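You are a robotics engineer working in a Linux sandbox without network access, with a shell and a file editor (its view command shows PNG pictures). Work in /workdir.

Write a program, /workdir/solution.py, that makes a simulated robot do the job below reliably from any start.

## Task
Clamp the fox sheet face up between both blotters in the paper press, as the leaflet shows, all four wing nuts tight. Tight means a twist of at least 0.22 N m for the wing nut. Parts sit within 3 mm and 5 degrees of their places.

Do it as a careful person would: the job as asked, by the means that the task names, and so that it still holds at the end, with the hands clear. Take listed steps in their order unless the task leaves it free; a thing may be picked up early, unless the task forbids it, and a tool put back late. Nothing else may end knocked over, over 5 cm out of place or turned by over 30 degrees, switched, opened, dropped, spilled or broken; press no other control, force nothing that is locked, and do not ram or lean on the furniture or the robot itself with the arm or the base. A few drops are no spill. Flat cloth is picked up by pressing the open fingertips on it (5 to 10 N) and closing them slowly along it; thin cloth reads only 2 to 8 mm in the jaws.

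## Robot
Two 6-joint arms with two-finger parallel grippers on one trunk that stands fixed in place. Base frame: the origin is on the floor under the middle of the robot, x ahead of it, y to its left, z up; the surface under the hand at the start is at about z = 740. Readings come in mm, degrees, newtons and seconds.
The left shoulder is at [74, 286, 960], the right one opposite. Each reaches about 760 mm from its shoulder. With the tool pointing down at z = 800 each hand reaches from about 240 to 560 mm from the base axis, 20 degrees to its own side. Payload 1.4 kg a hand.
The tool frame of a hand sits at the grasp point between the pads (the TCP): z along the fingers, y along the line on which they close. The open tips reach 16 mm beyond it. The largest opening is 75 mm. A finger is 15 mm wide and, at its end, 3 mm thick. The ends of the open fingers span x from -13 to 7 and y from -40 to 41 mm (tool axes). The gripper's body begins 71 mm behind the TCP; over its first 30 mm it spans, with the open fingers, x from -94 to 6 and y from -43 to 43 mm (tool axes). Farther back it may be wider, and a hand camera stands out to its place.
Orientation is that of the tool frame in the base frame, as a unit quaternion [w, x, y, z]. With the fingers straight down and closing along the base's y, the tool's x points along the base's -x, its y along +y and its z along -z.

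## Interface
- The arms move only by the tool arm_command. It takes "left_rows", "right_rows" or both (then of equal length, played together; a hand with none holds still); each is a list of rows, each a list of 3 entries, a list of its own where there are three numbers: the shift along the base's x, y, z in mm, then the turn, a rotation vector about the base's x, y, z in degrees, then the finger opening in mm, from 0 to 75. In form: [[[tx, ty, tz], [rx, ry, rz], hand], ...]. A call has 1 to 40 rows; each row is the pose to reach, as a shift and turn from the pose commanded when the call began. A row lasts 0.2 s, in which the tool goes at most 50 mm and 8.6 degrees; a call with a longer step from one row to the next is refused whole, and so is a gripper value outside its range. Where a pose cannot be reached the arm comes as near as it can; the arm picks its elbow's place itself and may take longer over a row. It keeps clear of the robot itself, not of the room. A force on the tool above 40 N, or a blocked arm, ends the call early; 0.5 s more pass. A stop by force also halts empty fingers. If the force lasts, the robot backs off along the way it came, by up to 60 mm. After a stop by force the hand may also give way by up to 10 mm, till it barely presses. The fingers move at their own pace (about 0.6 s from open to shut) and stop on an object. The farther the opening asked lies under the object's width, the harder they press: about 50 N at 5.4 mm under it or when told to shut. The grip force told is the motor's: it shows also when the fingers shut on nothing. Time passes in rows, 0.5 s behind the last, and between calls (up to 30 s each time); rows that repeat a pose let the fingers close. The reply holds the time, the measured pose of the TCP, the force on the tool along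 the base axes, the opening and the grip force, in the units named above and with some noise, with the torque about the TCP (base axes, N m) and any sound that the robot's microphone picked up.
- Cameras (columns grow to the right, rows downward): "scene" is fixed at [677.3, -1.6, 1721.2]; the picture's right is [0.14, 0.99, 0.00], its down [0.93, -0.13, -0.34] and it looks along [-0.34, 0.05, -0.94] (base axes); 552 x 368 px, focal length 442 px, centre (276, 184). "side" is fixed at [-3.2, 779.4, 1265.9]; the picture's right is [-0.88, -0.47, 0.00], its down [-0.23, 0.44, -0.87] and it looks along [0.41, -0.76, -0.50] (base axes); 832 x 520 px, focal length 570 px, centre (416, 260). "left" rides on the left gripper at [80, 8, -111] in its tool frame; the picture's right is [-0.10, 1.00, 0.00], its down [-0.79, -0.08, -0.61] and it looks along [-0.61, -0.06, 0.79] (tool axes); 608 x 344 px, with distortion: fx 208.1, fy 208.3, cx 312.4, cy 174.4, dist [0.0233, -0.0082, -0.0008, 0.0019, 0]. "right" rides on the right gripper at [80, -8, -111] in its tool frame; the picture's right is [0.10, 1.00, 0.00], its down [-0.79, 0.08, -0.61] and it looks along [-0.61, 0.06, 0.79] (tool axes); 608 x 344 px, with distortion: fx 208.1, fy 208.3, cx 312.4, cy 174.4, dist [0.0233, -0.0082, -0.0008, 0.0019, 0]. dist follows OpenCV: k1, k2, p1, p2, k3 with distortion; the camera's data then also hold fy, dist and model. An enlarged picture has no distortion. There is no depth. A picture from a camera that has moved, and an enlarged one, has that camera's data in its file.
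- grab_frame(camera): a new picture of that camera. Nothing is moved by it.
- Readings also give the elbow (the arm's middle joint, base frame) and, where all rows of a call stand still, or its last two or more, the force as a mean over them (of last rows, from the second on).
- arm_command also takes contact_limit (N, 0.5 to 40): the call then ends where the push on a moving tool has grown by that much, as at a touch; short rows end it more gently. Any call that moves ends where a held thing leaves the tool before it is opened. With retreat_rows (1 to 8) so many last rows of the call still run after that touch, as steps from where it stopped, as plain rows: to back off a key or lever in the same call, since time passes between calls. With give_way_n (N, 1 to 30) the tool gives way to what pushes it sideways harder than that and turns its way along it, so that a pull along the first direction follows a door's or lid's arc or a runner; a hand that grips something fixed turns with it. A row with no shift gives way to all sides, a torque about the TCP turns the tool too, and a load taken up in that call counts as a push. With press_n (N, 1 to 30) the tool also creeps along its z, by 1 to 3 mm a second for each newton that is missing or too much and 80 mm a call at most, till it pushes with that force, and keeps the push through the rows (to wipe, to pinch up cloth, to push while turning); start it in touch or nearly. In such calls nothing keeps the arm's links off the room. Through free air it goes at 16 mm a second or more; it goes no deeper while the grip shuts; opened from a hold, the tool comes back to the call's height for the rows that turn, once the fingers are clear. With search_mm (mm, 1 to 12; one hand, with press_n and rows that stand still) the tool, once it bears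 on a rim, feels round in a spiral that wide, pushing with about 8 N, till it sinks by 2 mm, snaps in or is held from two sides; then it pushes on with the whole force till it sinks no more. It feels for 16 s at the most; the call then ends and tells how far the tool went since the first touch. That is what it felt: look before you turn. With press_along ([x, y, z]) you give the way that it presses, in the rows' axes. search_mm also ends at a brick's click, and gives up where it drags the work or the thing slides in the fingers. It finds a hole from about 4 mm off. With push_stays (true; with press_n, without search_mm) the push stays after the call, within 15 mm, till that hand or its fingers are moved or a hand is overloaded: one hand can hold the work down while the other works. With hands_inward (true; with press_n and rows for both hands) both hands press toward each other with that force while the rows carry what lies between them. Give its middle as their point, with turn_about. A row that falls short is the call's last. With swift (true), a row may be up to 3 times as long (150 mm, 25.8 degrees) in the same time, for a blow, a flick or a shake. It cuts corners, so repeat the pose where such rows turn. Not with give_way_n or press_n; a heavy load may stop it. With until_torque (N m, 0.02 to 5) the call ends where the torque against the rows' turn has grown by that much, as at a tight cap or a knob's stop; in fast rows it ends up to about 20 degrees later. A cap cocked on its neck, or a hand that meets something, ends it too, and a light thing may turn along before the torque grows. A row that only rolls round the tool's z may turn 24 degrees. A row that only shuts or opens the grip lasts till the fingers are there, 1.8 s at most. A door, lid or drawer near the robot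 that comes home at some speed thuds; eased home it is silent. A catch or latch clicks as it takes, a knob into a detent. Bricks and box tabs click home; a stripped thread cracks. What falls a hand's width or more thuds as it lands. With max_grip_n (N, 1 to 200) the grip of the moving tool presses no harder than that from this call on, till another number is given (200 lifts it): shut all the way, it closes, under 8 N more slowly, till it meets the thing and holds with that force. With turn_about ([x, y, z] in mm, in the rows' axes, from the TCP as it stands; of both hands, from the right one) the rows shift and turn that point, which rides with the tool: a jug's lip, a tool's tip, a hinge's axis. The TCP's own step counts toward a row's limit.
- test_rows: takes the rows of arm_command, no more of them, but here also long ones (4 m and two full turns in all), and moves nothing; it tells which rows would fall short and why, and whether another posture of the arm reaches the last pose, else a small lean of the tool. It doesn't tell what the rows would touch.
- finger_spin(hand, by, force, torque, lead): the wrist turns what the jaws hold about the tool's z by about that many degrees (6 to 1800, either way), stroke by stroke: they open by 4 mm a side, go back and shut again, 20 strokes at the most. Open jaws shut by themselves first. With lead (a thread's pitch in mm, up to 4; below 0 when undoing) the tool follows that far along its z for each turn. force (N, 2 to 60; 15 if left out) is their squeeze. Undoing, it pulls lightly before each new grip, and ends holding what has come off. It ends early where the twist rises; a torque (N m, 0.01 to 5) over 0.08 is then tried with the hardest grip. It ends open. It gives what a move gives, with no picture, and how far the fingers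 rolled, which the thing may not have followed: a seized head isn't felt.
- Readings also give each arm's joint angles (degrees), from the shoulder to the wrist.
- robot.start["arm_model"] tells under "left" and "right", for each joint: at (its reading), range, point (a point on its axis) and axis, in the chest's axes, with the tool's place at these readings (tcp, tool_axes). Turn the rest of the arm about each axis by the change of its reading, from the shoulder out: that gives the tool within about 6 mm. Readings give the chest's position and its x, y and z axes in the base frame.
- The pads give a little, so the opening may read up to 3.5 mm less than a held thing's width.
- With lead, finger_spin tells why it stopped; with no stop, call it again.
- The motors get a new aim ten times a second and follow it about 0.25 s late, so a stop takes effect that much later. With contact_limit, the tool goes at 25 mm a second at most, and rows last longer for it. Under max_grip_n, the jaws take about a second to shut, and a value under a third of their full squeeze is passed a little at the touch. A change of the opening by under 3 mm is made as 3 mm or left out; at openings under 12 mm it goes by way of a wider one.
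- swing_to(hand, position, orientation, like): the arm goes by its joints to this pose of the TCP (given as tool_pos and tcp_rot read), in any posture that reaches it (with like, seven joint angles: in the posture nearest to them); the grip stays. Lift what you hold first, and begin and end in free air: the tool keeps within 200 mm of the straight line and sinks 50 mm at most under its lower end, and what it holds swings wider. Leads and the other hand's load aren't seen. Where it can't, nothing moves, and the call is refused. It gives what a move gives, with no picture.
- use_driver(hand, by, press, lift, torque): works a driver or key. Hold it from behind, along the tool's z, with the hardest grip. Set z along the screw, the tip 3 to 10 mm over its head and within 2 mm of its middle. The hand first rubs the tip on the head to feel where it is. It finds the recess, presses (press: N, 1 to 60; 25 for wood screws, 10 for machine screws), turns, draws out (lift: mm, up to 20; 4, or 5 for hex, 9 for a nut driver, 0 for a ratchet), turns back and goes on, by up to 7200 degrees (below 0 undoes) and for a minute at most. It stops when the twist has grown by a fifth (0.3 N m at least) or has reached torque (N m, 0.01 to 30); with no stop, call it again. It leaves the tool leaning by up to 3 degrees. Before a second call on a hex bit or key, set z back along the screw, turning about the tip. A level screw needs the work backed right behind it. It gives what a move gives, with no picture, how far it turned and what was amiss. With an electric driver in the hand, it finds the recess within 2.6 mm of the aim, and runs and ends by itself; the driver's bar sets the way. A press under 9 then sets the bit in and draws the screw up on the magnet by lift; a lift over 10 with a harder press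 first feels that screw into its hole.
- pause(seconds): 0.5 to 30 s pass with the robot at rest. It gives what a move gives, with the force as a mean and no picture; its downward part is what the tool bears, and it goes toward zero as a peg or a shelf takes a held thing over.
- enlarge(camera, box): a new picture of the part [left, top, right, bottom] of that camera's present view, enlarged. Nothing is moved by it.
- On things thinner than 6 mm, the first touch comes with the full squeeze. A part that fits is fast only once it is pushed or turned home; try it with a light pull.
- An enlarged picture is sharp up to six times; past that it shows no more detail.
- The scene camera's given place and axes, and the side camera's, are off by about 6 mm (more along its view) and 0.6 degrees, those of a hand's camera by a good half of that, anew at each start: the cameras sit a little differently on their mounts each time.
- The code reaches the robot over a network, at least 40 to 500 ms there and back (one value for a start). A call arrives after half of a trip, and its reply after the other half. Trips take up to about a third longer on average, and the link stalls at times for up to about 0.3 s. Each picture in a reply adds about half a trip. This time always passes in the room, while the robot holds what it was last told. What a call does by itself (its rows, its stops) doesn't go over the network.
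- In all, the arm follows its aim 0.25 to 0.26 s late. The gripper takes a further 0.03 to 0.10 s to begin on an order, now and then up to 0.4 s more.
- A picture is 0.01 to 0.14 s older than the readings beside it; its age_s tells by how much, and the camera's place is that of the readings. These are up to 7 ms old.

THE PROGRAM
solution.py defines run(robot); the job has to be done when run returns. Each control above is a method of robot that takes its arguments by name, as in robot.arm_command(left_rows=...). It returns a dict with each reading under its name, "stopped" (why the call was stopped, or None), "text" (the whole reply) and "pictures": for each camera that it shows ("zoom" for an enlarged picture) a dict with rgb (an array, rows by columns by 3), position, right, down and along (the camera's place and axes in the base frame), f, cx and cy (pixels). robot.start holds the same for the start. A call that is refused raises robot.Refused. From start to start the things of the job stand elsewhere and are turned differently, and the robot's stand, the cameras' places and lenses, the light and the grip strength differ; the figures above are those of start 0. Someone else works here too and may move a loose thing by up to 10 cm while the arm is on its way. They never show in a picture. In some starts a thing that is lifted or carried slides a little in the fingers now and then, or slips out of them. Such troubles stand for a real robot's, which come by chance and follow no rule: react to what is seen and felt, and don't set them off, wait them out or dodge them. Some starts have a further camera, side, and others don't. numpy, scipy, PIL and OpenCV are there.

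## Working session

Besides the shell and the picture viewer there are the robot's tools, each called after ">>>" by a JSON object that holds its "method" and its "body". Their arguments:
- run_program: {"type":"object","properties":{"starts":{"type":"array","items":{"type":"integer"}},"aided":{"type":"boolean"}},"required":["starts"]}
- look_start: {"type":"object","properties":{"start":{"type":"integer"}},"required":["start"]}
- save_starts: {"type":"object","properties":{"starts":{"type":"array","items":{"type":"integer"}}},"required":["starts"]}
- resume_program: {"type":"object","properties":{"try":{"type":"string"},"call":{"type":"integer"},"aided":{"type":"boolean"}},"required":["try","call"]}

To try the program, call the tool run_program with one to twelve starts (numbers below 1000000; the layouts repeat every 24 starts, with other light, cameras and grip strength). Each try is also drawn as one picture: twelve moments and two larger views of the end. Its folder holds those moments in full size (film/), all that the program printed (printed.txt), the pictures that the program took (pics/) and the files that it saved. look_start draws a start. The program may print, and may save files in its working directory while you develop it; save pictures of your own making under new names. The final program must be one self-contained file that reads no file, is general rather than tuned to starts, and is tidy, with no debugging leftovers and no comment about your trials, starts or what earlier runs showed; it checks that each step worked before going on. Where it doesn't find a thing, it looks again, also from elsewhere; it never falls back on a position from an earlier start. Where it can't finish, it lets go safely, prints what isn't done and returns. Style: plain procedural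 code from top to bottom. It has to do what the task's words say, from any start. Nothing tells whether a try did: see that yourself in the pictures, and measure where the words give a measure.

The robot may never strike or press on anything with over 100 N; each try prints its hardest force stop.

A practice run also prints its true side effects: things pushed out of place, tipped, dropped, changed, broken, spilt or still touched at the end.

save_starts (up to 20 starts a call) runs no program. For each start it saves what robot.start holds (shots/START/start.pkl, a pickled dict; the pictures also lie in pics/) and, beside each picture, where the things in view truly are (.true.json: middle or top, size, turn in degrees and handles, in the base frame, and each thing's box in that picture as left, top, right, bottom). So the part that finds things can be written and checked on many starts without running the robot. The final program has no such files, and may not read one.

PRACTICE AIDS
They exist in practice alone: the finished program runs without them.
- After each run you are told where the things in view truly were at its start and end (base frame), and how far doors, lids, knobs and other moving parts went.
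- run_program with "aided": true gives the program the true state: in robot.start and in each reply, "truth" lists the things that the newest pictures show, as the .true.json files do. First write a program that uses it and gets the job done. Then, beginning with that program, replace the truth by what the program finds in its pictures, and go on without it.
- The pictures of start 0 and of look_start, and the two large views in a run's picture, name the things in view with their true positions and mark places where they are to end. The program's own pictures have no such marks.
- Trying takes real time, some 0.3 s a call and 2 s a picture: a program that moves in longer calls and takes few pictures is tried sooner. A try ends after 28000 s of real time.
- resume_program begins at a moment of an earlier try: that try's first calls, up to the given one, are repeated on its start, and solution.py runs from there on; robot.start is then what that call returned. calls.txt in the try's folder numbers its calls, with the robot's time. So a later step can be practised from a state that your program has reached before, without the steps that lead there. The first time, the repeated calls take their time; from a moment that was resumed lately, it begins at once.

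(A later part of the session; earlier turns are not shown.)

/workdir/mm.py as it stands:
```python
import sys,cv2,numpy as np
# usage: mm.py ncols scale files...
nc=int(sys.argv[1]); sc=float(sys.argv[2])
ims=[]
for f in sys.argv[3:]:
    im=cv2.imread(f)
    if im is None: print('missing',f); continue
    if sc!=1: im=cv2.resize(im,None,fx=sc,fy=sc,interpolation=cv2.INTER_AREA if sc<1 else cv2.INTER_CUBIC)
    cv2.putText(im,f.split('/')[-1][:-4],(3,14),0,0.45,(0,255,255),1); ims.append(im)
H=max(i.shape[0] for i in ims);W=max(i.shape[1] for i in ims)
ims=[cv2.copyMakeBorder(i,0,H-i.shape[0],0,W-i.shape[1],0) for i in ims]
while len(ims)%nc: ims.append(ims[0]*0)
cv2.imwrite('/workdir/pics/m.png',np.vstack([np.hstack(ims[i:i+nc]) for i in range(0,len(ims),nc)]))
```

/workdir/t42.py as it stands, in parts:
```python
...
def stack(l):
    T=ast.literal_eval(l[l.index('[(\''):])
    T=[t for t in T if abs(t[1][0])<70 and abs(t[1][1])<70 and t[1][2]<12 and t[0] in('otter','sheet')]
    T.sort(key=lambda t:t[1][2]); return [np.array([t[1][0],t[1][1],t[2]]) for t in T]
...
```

```bash
cd /workdir; grep -h 'drift\|model\|TRUE\|touch\|RESULT\|_held' runs/056_start8[23]/log.txt | sed "s/'otter', //g; s/\.0\b//g" | cut -c1-170; python3 mm.py 3 0.8 runs/056_start8[23]/dbg/*drift.jpg
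```

```text
[107 #79] 026_held [-0.06  0.03  0.   -0.27 -0.97  0.33] 1.00
[112 #85] 028_drift [0.3  0.62 3.1 ] [-0.97  0.1   0.62] 0.84
[112 #86] 029_held [ 1.29  0.67  0.    0.87  0.4  -0.02] 0.97
[112 #86] model [ 0.04 12.06 41.34]
[112 #87] TRUE [558, 200] -90.00 [([1, 12, 43], 1, 36)]
[116 #88] touch [ 1.3   0.09  3.54  0.06 -0.14 -0.29] [ 0.4 -0.2  0.2]
[128 #94] RESULT 0 [ 0.96  1.78 -0.89]
[128 #95] TRUE [558, 200] -90.00 [([1, 2, -5], -1, 0)]
[153 #111] 033_held [-2.6   1.47  0.    0.13 -0.53  0.62] 1.00
[157 #115] 035_drift [1.4  0.54 3.6 ] [-0.68  0.44  0.48] 0.59
[157 #116] 036_held [ 1.56  0.29  0.    0.23 -0.28 -0.07] 1.00
[157 #116] model [ 1.64 10.63 40.28]
[157 #117] TRUE [558, 200] -90.00 [([1, 2, -5], -1, 0), ('sheet', [2, 11, 42], 0, 36)]
[160 #118] touch [ 1.22  0.16  5.41  0.32 -0.26 -0.05] [1.  0.6 0.2]
[172 #124] RESULT 1 [ 0.15  1.85 -0.69]
[172 #125] TRUE [558, 200] -90.00 [([1, 2, -5], -1, 0), ('sheet', [0, 2, -4], -1, 0)]
[194 #137] 040_held [ 2.11  2.26  0.    0.95 -0.4   0.13] 0.93
[196 #140] 042_drift [-3.17  1.3   2.57] [-1.34 -0.18  0.64] 0.63
[196 #141] 043_held [ 0.09  0.9   0.    2.25  0.24 -0.01] 0.92
[196 #141] model [ 0.36 11.69 45.01]
[196 #142] TRUE [558, 200] -90.00 [([1, 2, -5], -1, 0), ([1, 10, 48], 1, 37), ('sheet', [0, 2, -4], -1, 0)]
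[198 #143] touch [ 0.77 -1.69  1.32 -0.02 -0.05 -0.37] [-2.7 -2.7  0.7]
[210 #149] RESULT 2 [-1.11  7.33 -3.13]
[210 #150] TRUE [558, 200] -90.00 [([1, 2, -5], -1, 0), ([-1, 8, -2], -3, 0), ('sheet', [0, 2, -4], -1, 0)]
[101 #77] 026_held [ 0.53  0.35 -0.   -0.55  0.34  0.4 ] 1.00
[104 #81] 028_drift [-1.05  0.25  1.26] [-0.   -0.    0.28] 0.87
[104 #82] 029_held [ 0.45 -0.24 -0.    0.67  0.05  0.07] 0.99
[104 #82] model [ 0.69 10.52 40.8 ]
[104 #83] TRUE [458, 0] -90.00 [([1, 11, 41], 0, 36)]
[106 #84] touch [-1.38 -0.37  1.06  0.07  0.17  0.12] [ 0.4 -0.6 -0.1]
[117 #90] RESULT 0 [ 0.23 -1.85  1.07]
[117 #91] TRUE [458, 0] -90.00 [([0, -2, -5], 1, 0)]
[134 #101] 033_held [-1.32 17.99 -9.45  0.36 -0.43 -0.07] 1.00
[136 #104] 034_held [-0.54 -0.48  0.    0.16 -0.12  0.03] 1.00
[139 #107] 036_drift [-8.68 -0.59  0.93] [ 0.35 -0.04  0.17] 0.75
[139 #108] 037_held [ 0.66  0.13  0.    0.07 -0.18  0.03] 1.00
[139 #108] model [ 1.62  9.71 39.52]
[139 #109] TRUE [458, 0] -90.00 [([0, -2, -5], 1, 0), ([25, -310, 39], 5, 90), ('sheet', [1, 10, 41], 0, 36)]
[141 #110] touch [-0.87 -0.98  2.15 -0.01  0.1  -0.06] [ 0.1 -0.5  0.6]
[151 #116] RESULT 1 [-1.85  2.   -0.93]
[151 #117] TRUE [458, 0] -90.00 [([0, -2, -5], 1, 0), ([25, -310, 39], 17, 90), ('sheet', [-2, 2, -4], -1, 0)]
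[168 #127] 041_held [ 2.15  1.14 -0.   -0.08  0.11  0.63] 0.93
[172 #132] 043_drift [-4.74 -0.21  0.65] [-0.04  0.51  0.35] 0.63
[172 #133] 044_held [-0.17 -0.05 -0.    0.48  0.15  0.21] 1.00
[172 #133] model [-0.7  11.3  44.51]
[172 #134] TRUE [458, 0] -90.00 [([0, -2, -5], 1, 0), ([-1, 12, 46], 0, 36), ('sheet', [-2, 2, -4], -1, 0)]
[175 #135] touch [-2.14 -0.41 -0.43 -0.04  0.21  0.23] [-1.1  0.5  0.1]
[184 #141] RESULT 2 [6.04 3.94 8.93]
[184 #142] TRUE [458, 0] -90.00 [([-4, 3, -5], -1, 0), ([6, 4, -2], 9, 0), ('sheet', [-3, 5, -4], -2, 0)]
```

View /workdir/pics/m.png

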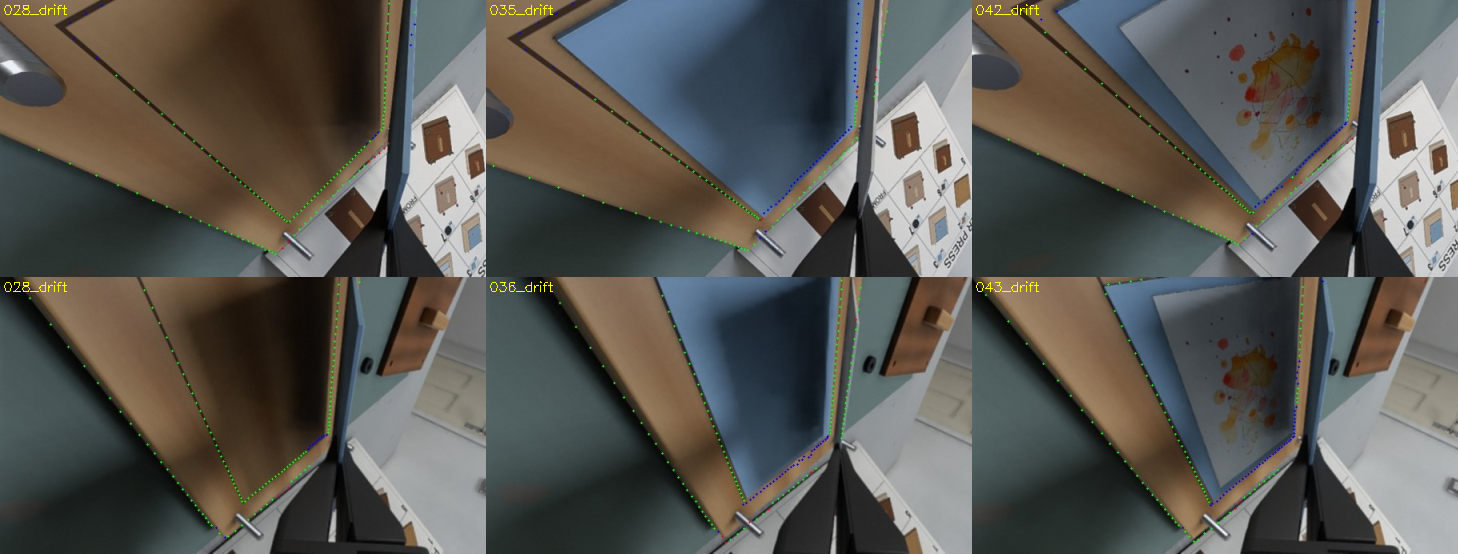

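```bash
cd /workdir && wc -l src/*.py && cat src/h_sheets.py
```

```text
   124 src/a_geom.py
   404 src/b_arm.py
   170 src/c_vis.py
   208 src/d_shapes.py
   107 src/dev.py
   357 src/e_survey.py
    76 src/f_cal.py
    97 src/g_grip.py
   421 src/h_sheets.py
   165 src/i_plate.py
   225 src/j_small.py
   180 src/k_nuts.py
   253 src/l_moving.py
   266 src/m_steps.py
  3053 total
# ---------------------------------------------------------------- sheets

SHEET_OPENING, SHEET_BITE = 26, 28
# Let go at this tilt, a sheet is neither drawn along by the finger nor pushed away by it.
NEUTRAL_TILT = 36
# A sheet is slid with the nearly shut fingers, whose lowest corner presses on it; on wood it needs more force.
SLIDING_OPENING, SLIDING_FORCES, HARDEST_SLIDING = 4, (4.0, 1.5, 1.5), 8.0
SLIDING_CORNERS = np.array(list(itertools.product((6.0, -5.5), (5, -5), [16])))
# The joints that slide it, and the friction of the leaning wrist in degrees.
SLIDING_JOINTS, WRIST_DRAG = [1, 3, 4], 1.6
# How far from its middle, on the mean, a sliding sheet rubs on what lies under it.
RUB_RADIUS = 55


def stack_height(count):
    return sum(2 * sheet.kind.half[2] for sheet in job.sheets[:count])


def sheet_places(index):
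    """The poses in which the sheet may be laid on the base; a blotter may lie either way up."""
    kind = job.sheets[index].kind
    return [job.base @ flat(0, 0, stack_height(index) + kind.half[2], yaw) @ pose(rot(Y, flip), 0 * Z)
            for yaw in (0, 180) for flip in ((0,) if kind is FOX else (0, 180))]


def propped(place, kind, tilt):
    """The sheet with its far edge at its place and its held edge raised."""
    return turned(place, apply(place, -kind.half[1] * Y), unit(np.cross(place[:3, 1], Z)), tilt)


def sheet_grip(kind, side, lean):
    """The tool in the sheet's axes, holding the middle of its top edge."""
    R = np.c_[side * X, side * Z, -Y] @ rot(Y, -lean)
    return pose(R, (kind.half[1] - SHEET_BITE) * Y - R @ (16 * Z))


def easing_down(place, kind, hold, tilt):
    """The opening, and the tool poses, in which the lower finger lets the sheet's edge sink and leaves it."""
    R = (propped(place, kind, tilt) @ inv(hold))[:3, :3]
    width, back, up_finger = 2 * kind.half[1], place[:3, 1], propped(place, kind, tilt)[:3, 1]
    last = np.degrees((15 + 12 * up_finger[2]) / width)
    opening = min(74, 2 * width * np.sin(np.radians(tilt - last - 2)))
    first = tilt - np.degrees(np.arcsin(opening / 2 / width))
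    tip = [0, -np.sign(R[2, 1]) * opening / 2, 16]
    bite = kind.half[1] - apply(inv(hold), 16 * Z)[1]
    edges = [(apply(propped(place, kind, a), kind.half[1] * Y), depth)
             for a, depth in zip(np.linspace(first, last, 4), np.linspace(bite - 6, 12, 4))]
    poses = [pose(R, edge - depth * up_finger - R @ tip) for edge, depth in edges[1:]]
    return opening, poses + [shifted(poses[-1], 22 * back), shifted(poses[-1], 22 * back + 30 * Z)]


def plan_laying(arm, index, grip):
    """The rating, the place and the tilt for each way to lay a sheet that is held so."""
    kind, options = job.sheets[index].kind, []
    skip = [name_of(other) for other in job.sheets[:index + 1]]
    for place in sheet_places(index):
        for tilt in sorted(range(28, 70, 4), key=lambda tilt: abs(tilt - NEUTRAL_TILT)):
            held = propped(place, kind, tilt) @ grip
            opening, poses = easing_down(place, kind, inv(grip), tilt)
            room = room_along(arm, [held, shifted(held, 30 * Z)] + poses)
            if (room > 2 and posture_ok(arm, held, 4, 8, skip)
                    and all(posture_ok(arm, T, opening, 8, skip + ["base"]) for T in poses[2:])):
                options.append((min(room, 8) - abs(tilt - NEUTRAL_TILT), place, tilt))
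                break
    return options


def plan_sheet(index):
    """The arm and the grip that lay this sheet best, with room to spare."""
    sheet, options = job.sheets[index], []
    skip = [name_of(other) for other in job.sheets[:index + 1]]
    for arm, side, lean in itertools.product(job.arms, (1, -1), (-12, 0, 12, 24, 36)):
        grip = sheet_grip(sheet.kind, side, lean)
        room = room_along(arm, [sheet.T @ grip, shifted(sheet.T @ grip, 50 * Z)])
        if room > 2 and posture_ok(arm, sheet.T @ grip, SHEET_OPENING, 6, skip):
            options += [(rating + min(room - 8, 0) - abs(lean) / 4 - 2 * arm.side + whim(), arm, grip)
                        for rating, _, _ in plan_laying(arm, index, grip)]
    if not options:
        raise Trouble("no hand can bring the sheet to the press")
    return max(options, key=lambda o: o[0])[1:]


def take_sheet(arm, sheet, grip):
    above = shifted(sheet.T @ grip, 50 * Z)
    beside = shifted(above, 55 * sheet.T[:3, 2])
    travel(arm, beside if posture_ok(arm, beside, SHEET_OPENING, 10) else above, SHEET_OPENING)
    view = hand_view(arm, apply(sheet.T, sheet.kind.body[0]), 15)
    view.screens.append(apply(sheet.T, block((56, 18), 0, 12) - (sheet.kind.half[1] - 9) * Y))
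    guesses = [shifted(sheet.T, aside * sheet.T[:3, 2]) for aside in (0, 5, -5, 10, -10)]
    T, found = best_fit(view, sheet.kind, guesses, 5, [6, 6, 2, 1, 0.7, 3])
    show("sheet", view, between(sheet.T, T), found)  # DEV
    if found < 0.4:
        raise Trouble("a sheet is not where it was seen")
    sheet.T = T
    checked(glide(arm, shifted(T @ grip, 50 * Z), shifted(T @ grip, 38 * Z)))
    settle(arm, shifted(T @ grip, 38 * Z), 2.5)
    checked(glide(arm, T @ grip, speed=10))
    settle(arm, T @ grip, 1.2)
    take_hold(arm, sheet, 2 * sheet.kind.half[2])
    checked(rise(arm, 50, 12))


def see_held_sheet(arm):
    """Measures over the base how the sheet lies in the hand, and tells how far it has slid.

    Along its line of sight the camera tells little. A sheet that is missed time and again has fallen.
    """
    sheet, expected, pinch = arm.held, tool_pose(arm) @ arm.hold, apply(tool_pose(arm), 10 * Z)
    near, far = [(0, y, 0) for y in (0, -8, -16)], itertools.product(range(-42, 43, 12), (0, -10, -20), range(-20, 21, 10))
    for pad, slips, enough in ((25, near, 0.6), (70, far, 0.45)):
        view = scene_view(apply(expected, sheet.kind.body[0]), pad)
        guesses = [turned(expected @ flat(x, y, 0), pinch, expected[:3, 2], turn) for x, y, turn in slips]
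        T, found = best_fit(view, sheet.kind, guesses, 6, [5, 5, 0.02, 1, 1, 3])
        show("held", view, between(expected, T), found)  # DEV
        if found > enough:
            sight = unit(T[:3, 3] - view.T[:3, 3])
            off_plane = (T[:3, 3] - expected[:3, 3]) @ expected[:3, 2]
            carry(arm, inv(tool_pose(arm)) @ shifted(T, -0.7 * sight * off_plane / (sight @ expected[:3, 2])))
            return np.linalg.norm(between(expected, tool_pose(arm) @ arm.hold))
    if job.setbacks > 1 and progress() <= job.reached:
        let_go(arm, SHEET_OPENING, "laid")
        sheet.T = job.base @ flat(0, 0, stack_height(job.stacked + 1))
    raise Trouble("the sheet is not in the hand as it was")


def check_base():
    """Makes sure with the fixed camera that the base, as far as it shows, still stands where it did."""
    view = scene_view(apply(job.base, corners(PRESS)), 15)
    view.screens += [apply(tool_pose(arm) @ arm.hold, arm.held.kind.body[0]) for arm in job.arms if arm.held]
    T, found = fit(view, job.base, RIMMED_BASE, [3, 3, 0.02, 0.02, 0.02, 1], [8, 5, 3])
    show("base", view, between(job.base, T), found)  # DEV
    if found < 0.25 or np.linalg.norm(between(job.base, T)) > (3.5 if found < 0.6 else 0.9):
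        raise Trouble("the base is not where it was")


def hand_drift(arm):
    """How far the fingertips truly are from where the arm's model puts them, going by the base in the hand's camera."""
    view, tip = hand_view(arm, apply(job.base, corners(PRESS)), 10), apply(tool_pose(arm), 16 * Z)
    view.screens.append(apply(tool_pose(arm) @ arm.hold, arm.held.kind.body[0]))
    guesses = [shifted(job.base, 6 * way) for way in (0 * Z, Z, -Z, X, -X, Y, -Y)]
    seen, found = best_fit(view, RIMMED_BASE, guesses, 6, [6, 6, 6, 1.5, 1.5, 1.5], 0.75)
    show("drift", view, apply(job.base @ inv(seen), tip) - tip, between(seen, job.base)[3:], found, hold=arm.hold)  # DEV
    return (apply(job.base @ inv(seen), tip) - tip) * (found > 0.4)


def lay_sheet(arm, index):
    """Holds the sheet's far edge just over its line, lets the near edge down and draws the finger out."""
    sheet = arm.held
    for _ in range(3):
        options = plan_laying(arm, index, inv(arm.hold))
        if not options:
            raise Trouble("the hand cannot lay the sheet as it holds it")
        _, place, tilt = max(options, key=lambda o: o[0])
        log("PLAN", arm.name, tilt, inv(arm.hold)[:3, 2])  # DEV
        wanted = propped(place, sheet.kind, tilt)
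        travel(arm, shifted(wanted, 30 * Z) @ inv(arm.hold))
        if see_held_sheet(arm) < 15:
            break
    check_base()
    T = shifted(wanted, 11 * Z) @ inv(arm.hold)
    checked(glide(arm, T, speed=10))
    settle(arm, T, 1.2, 3)
    hand_drift(arm)
    see_held_sheet(arm)
    log("model", between(job.base, tool_pose(arm) @ arm.hold)[:3] - [0, 0, 5.5]); rel("blotter", "fox sheet")  # DEV
    checked(glide(arm, shifted(wanted, 2.5 * Z) @ inv(arm.hold), speed=4))
    log("touch", between(wanted, tool_pose(arm) @ arm.hold), arm.force)  # DEV
    opening, poses = easing_down(place, sheet.kind, arm.hold, tilt)
    let_go(arm, opening, "laid")
    sheet.T = place
    checked(glide(arm, *poses, speed=10))
    park(arm)


def rough_offset(view, index):
    """About where a laid blotter is, by the blue that it shows; blue over the lower one's margin tells nothing."""
    image, shown = top_down(view, BASE_Z)
    if index:
        lower, fox = (box_distance(sheet.T, (*sheet.kind.half[:2], 99), map_points(BASE_Z)) for sheet in job.sheets[:2])
        shown &= (lower > 1) | (fox < -1)
    yaws, near = heading(job.base[:3, 0]) + np.arange(-24, 25, 2), np.linalg.norm(MAP - job.base[:2, 3], axis=2) < 80
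    for T in rectangles((2 * bluish(image) - 1) * shown, BLOTTER.half[:2], BASE_Z, yaws, near, 1):
        T = inv(job.base) @ T
        return np.r_[T[:2, 3], heading(T[:3, 0])]
    raise Trouble("a sheet is not on the base")


def without_wood(view):
    """The view with the base's wood, its shades and its outline evenly light, and with what is blue dark."""
    wood = sample(view.image, project(view, apply(job.base, along_sides(corners(np.subtract(PRESS, 6)), 20)[0])))
    blue = view.image[..., 2:] - view.image[..., :1] * np.percentile(wood[:, 2] / (wood[:, 0] + 1), 35)
    return SimpleNamespace(**{**vars(view), "image": np.clip(120 - blue, 0, 120).repeat(3, 2).astype("f4")})


def see_laid(index, afresh):
    """Measures a laid sheet's offset from its place (shift and turn in the base's axes); tells whether it was seen.

    The upper blotter shows a clear edge only where it juts over the lower one, elsewhere a faint shade.
    """
    sheet = job.sheets[index]
    level = job.base @ flat(0, 0, stack_height(index + 1) - sheet.kind.half[2])
    view = scene_view(apply(level, corners(sheet.kind.half)), 35)
    reach = 24 if afresh and sheet.kind is FOX else 7
    if afresh and sheet.kind is BLOTTER:
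        sheet.offset = rough_offset(view, index)
        log("rough", sheet.offset)  # DEV
    P, D = along_sides(corners(sheet.kind.half), 30)
    normals = np.cross(D, Z)
    levers = np.c_[normals[:, :2], np.radians(np.cross(P, normals)[:, 2])]
    shown = in_sight(view, apply(level, P)) & uncovered(view.T[:3, 3], apply(level, P), view.screens, 4)

    def seen(view, rule):
        expected, span = level @ flat(*sheet.offset[:2], 0, sheet.offset[2]), reach * pixels_per_mm(view, level)
        spots, _, strength = find_edges(view, expected, P, D, rule, span)
        job.last_fit = view, spots, strength * shown, strength * shown  # DEV
        jut = ((apply(inv(level), back_project(view, spots, level[2, 3])) - P) * normals).sum(1)
        return jut, strength * shown / max(shown.sum(), 40)

    clear_jut, clear = seen(view, blue_outside) if sheet.kind is FOX else seen(without_wood(view), dark_inside)
    faint_jut, faint = seen(view, shaded_outside) if index == 2 else (0, 0 * clear)
    beneath = levers @ job.sheets[0].offset if index == 2 else -99
    best = sheet.offset
    for step, count in ((1, reach), (0.15, 8)):
        shifts = np.arange(-count, count + 1) * step
        trials = best + np.array(list(itertools.product(shifts, shifts, np.arange(-8, 9) * step * 0.6)))
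        juts = trials @ levers.T
        score = (np.exp(-((np.maximum(juts, beneath) - clear_jut) / (0.6 + step)) ** 2 / 2) @ clear
                 + (np.exp(-((juts - faint_jut) / (0.6 + step)) ** 2 / 2) * (juts < beneath - 1)) @ faint / 2)
        best = trials[np.argmax(score - 0.002 * np.linalg.norm(trials - sheet.offset, axis=1))]
    show("laid", view, index, best, score.max(), shown.sum())  # DEV
    if score.max() > 0.3:
        sheet.offset, sheet.T = best, level @ flat(*best[:2], 0, best[2])
    return score.max() > 0.3


def sheet_offset(index):
    check_base()
    if not see_laid(index, True):
        raise Trouble("a sheet is not on the base")
    return job.sheets[index].offset


def amiss(offset):
    """The shift of a sheet with this offset, and as much of its turn, in radians, as is worth correcting."""
    return offset * [1, 1, 0], np.radians(offset[2] - np.clip(offset[2], -1.5, 1.5))


def way_home(offset, spot):
    """The shift that takes a spot of a sheet with this offset to where the spot belongs."""
    shift, turn = amiss(offset)
    return -shift - turn * np.cross(Z, spot)


def left_askew(offset, spot):
    """How many mm the sheet is still out of place, by its turn about the spot, when that spot is drawn home."""
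    shift, turn = amiss(offset)
    return abs(RUB_RADIUS ** 2 * turn - np.cross(spot, shift)[2]) / np.hypot(RUB_RADIUS, np.linalg.norm(spot))


def touching_corner(R):
    """From the TCP to the lowest point of the nearly shut fingers."""
    points = SLIDING_CORNERS @ R.T
    return points[points[:, 2] < points[:, 2].min() + 1].mean(0)


def sliding_step(arm, q, corner, shift):
    """The change of the sliding joints that shifts the touching corner so."""
    step = np.zeros(6)
    step[SLIDING_JOINTS] = np.linalg.solve(levers(arm, q + arm.errors[:6], corner)[SLIDING_JOINTS].T, shift)
    return step


def sliding_room(arm, q, skip):
    """The room that the hand has to spare in this posture, with a wide berth for the studs."""
    T = true_pose(arm, q)
    others = [name for name in obstacles() if not name.startswith("stud")]
    return min(room_for(arm, T, SLIDING_OPENING, skip, lift=25), clearance(tool_balls(T, SLIDING_OPENING), others) - 9)


def sliding_poses(sheet, spot):
    """The rating, the arm and the tool pose of each way to put the fingertips on the spot.

    The hand leans far over, so that the soft wrist keeps the touch light, with its camera to one side.
    """
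    skip = [name_of(other) for other in job.sheets if other.state == "laid"]
    outline = apply(sheet.T, along_sides(corners(sheet.kind.half), 8)[0])
    point, shift = apply(sheet.T, spot + sheet.kind.half[2] * Z), job.base[:3, :3] @ way_home(sheet.offset, spot)
    for arm, lean, turn in itertools.product(job.arms, (28, 34, 40, 46, 52), (-105, -92, -80, 80, 92, 105)):
        outward = unit((point - arm.root) * [1, 1, 0])
        R = rot(np.cross(outward, Z), lean) @ pointing_down(heading(outward) + turn)
        corner = touching_corner(R)
        T = pose(R, point - corner)
        q, room = joints_for(arm, T)
        if room > 4:
            end = q + sliding_step(arm, q, corner, unit(shift) * min(np.linalg.norm(shift) + 4, 16))
            room = min(sliding_room(arm, q, skip), sliding_room(arm, end, skip))
        if room > 0 and joints_for(arm, T)[1] > 4:
            shown = uncovered(job.scene_pose[:3, 3], outline, arm_bodies(arm, q), 4).reshape(2, 2, -1)
            slope = np.degrees(np.arcsin(unit(levers(arm, q, corner)[3])[2]))
            yield (min(room, 10) - abs(abs(slope) - 38) / 2 + 2 * shown.sum((0, 2)).min()
                   - 3 * max(0, outward @ unit(shift)) + (point - sheet.T[:3, 3]) @ shift / 150 + whim(), arm, T)


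def plan_sliding(sheet):
    """The spot, the arm and the tool pose with which a laid sheet is best drawn to its place."""
    spots = np.array(list(itertools.product((-50, -25, 0, 25, 50), (-34, -17, 0, 17, 34), [0])), float)
    options, tried = [], 0
    for spot in sorted(spots, key=lambda spot: left_askew(sheet.offset, spot)):
        poses = list(sliding_poses(sheet, spot))
        options += [(rating - 7 * max(0.7, left_askew(sheet.offset, spot)), spot, arm, T) for rating, arm, T in poses]
        tried += bool(poses)
        if tried == 8:
            break
    if not options:
        raise Trouble("no hand can reach a sheet that is out of place")
    return max(options, key=lambda o: o[0])[1:]


def bearing(arm, q):
    """The joint command under which the tool at q bears its burden and no joint is urged on."""
    return q + arm.sag - SOFTNESS * load_torques(arm, q)


def touch_lightly(arm):
    """Swings the fingertips down by the wrist until they rest on something."""
    arm.burden = 1.5 * Z
    for _ in range(14):
        before = tool_pose(arm)[2, 3]
        checked(send(arm, joint_rows(arm, [bearing(arm, arm.q) + WRIST_DRAG * np.eye(6)[3]], 3)))
        if before - tool_pose(arm)[2, 3] < 0.8:
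            return
    raise Trouble("the fingertips did not get down on the sheet")


def draw_home(arm, index, spot, corner):
    """Draws the sheet under the fingertips step by step, and presses harder where it does not follow them."""
    sheet, each, goal = job.sheets[index], np.arange(6), arm.q.copy()
    leads = np.outer([0, 1, -1], FRICTION_BAND)
    leads[:, 3] = WRIST_DRAG, WRIST_DRAG, 0
    fingertip, slipped, least = tool_pose(arm)[:3, :3].T @ corner, 0 * Z, 1.5
    arm.burden = SLIDING_FORCES[index] * Z
    for _ in range(20):
        home = job.base[:3, :3] @ way_home(sheet.offset, spot)
        near_edge = (np.abs(spot + slipped @ sheet.T[:3, :3]) > sheet.kind.half - 10)[:2].any()
        if np.linalg.norm(home) < 0.7 or np.linalg.norm(slipped) > 20 or near_edge:
            break
        step = sliding_step(arm, arm.q, corner, unit(home) * np.clip(0.8 * np.linalg.norm(home), least, 5))
        way = (np.sign(step) * (np.abs(step) > [1, 0.06, 1, 0.2, 0.1, 1])).astype(int)
        goal[SLIDING_JOINTS] = (arm.q + step)[SLIDING_JOINTS]
        tip_was, spot_was = apply(tool_pose(arm), fingertip), apply(sheet.T, spot)
        q0 = arm.q  # DEV
        checked(send(arm, joint_rows(arm, [bearing(arm, goal) + leads[way, each]], 2)))
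        leads[way, each] += 0.6 * (goal - arm.q) * np.abs(way) * (each != 3)
        if not see_laid(index, False):
            break
        followed = apply(sheet.T, spot) - spot_was
        slip = (apply(tool_pose(arm), fingertip) - tip_was - followed) * [1, 1, 0]
        slipped, least = slipped + slip, 1.5 * (np.linalg.norm(followed) < 0.3)
        if slip @ unit(home) > 1.2 and np.linalg.norm(slipped) > 3:
            arm.burden = min(1.4 * arm.burden[2], HARDEST_SLIDING) * Z
        outward = unit((tool_pose(arm)[:3, 3] - arm.root) * [1, 1, 0])  # DEV
        log("  drag", np.array([home @ outward, np.cross(outward, home)[2]]), "want", step[SLIDING_JOINTS], "got", (arm.q - q0)[:5], "e", (inverse(arm, arm.command)[0] - arm.q)[SLIDING_JOINTS], "slip", np.array([slip @ outward, np.cross(outward, slip)[2]]), arm.burden[2])  # DEV
    log("slid", sheet.offset, np.linalg.norm(slipped), arm.burden[2])  # DEV


def slide_sheet(index):
    """Rests the fingertips on a laid sheet and draws it toward its place under the fixed camera."""
    sheet = job.sheets[index]
    spot, arm, T = plan_sliding(sheet)
    q, corner = joints_for(arm, T)[0], touching_corner(T[:3, :3])
    log("slide with", arm.name, spot[:2], left_askew(sheet.offset, spot), T[:3, 2], q, sheet.offset)  # DEV
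    lift = np.eye(6)[3] / levers(arm, q, corner)[3, 2]
    travel(arm, shifted(true_pose(arm, q + 10 * lift), 15 * Z), SLIDING_OPENING)
    checked(glide(arm, true_pose(arm, q + 10 * lift), speed=8))
    touch_lightly(arm)
    log("touched", between(T, tool_pose(arm)), arm.q - q)  # DEV
    if see_laid(index, False):
        draw_home(arm, index, spot, corner)
    checked(send(arm, joint_rows(arm, [bearing(arm, arm.q)], 4)))
    arm.burden = 0 * Z
    checked(send(arm, joint_rows(arm, [bearing(arm, arm.q + 12 * lift)], 4)))
    checked(rise(arm, 25, 8))
    park(arm)


def true_up(index):
    """Measures a laid sheet and slides it to its place where that is needed."""
    for shift, turn in ((1.2, 2.5), (1.2, 2.8), (1.2, 3), (1.5, 3), (1.5, 3.2), (1.8, 3.4), (2.1, 3.6), (2.4, 3.8)):
        offset = sheet_offset(index)
        if np.hypot(*offset[:2]) < shift and abs(offset[2]) < turn:
            return
        slide_sheet(index)
        rel("blotter", "fox sheet")  # DEV
    raise Trouble("a sheet could not be brought to its place")


def check_face(sheet):
    points = apply(sheet.T, box_points((60, 40, 0), 2))
    view = scene_view(points, 5)
    colours = sample(view.image, project(view, points))
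    if np.mean(contrast(colours, np.percentile(colours, 90, axis=0)) > 0.12) < 0.04:
        raise Trouble("the fox sheet does not lie face up")


def stack_sheets():
    for index, sheet in enumerate(job.sheets):
        if sheet.state == "racked":
            arm, grip = plan_sheet(index)
            take_sheet(arm, sheet, grip)
        if sheet.state == "held":
            lay_sheet(holder_of(sheet), index)
            rel("blotter", "fox sheet"); snapshot("laid%d" % index)  # DEV
        if index == job.stacked:
            true_up(index)
            if sheet.kind is FOX:
                check_face(sheet)
                see_laid(0, False)
            job.stacked += 1
    rel("blotter", "fox sheet"); snapshot("sheets")  # DEV
```

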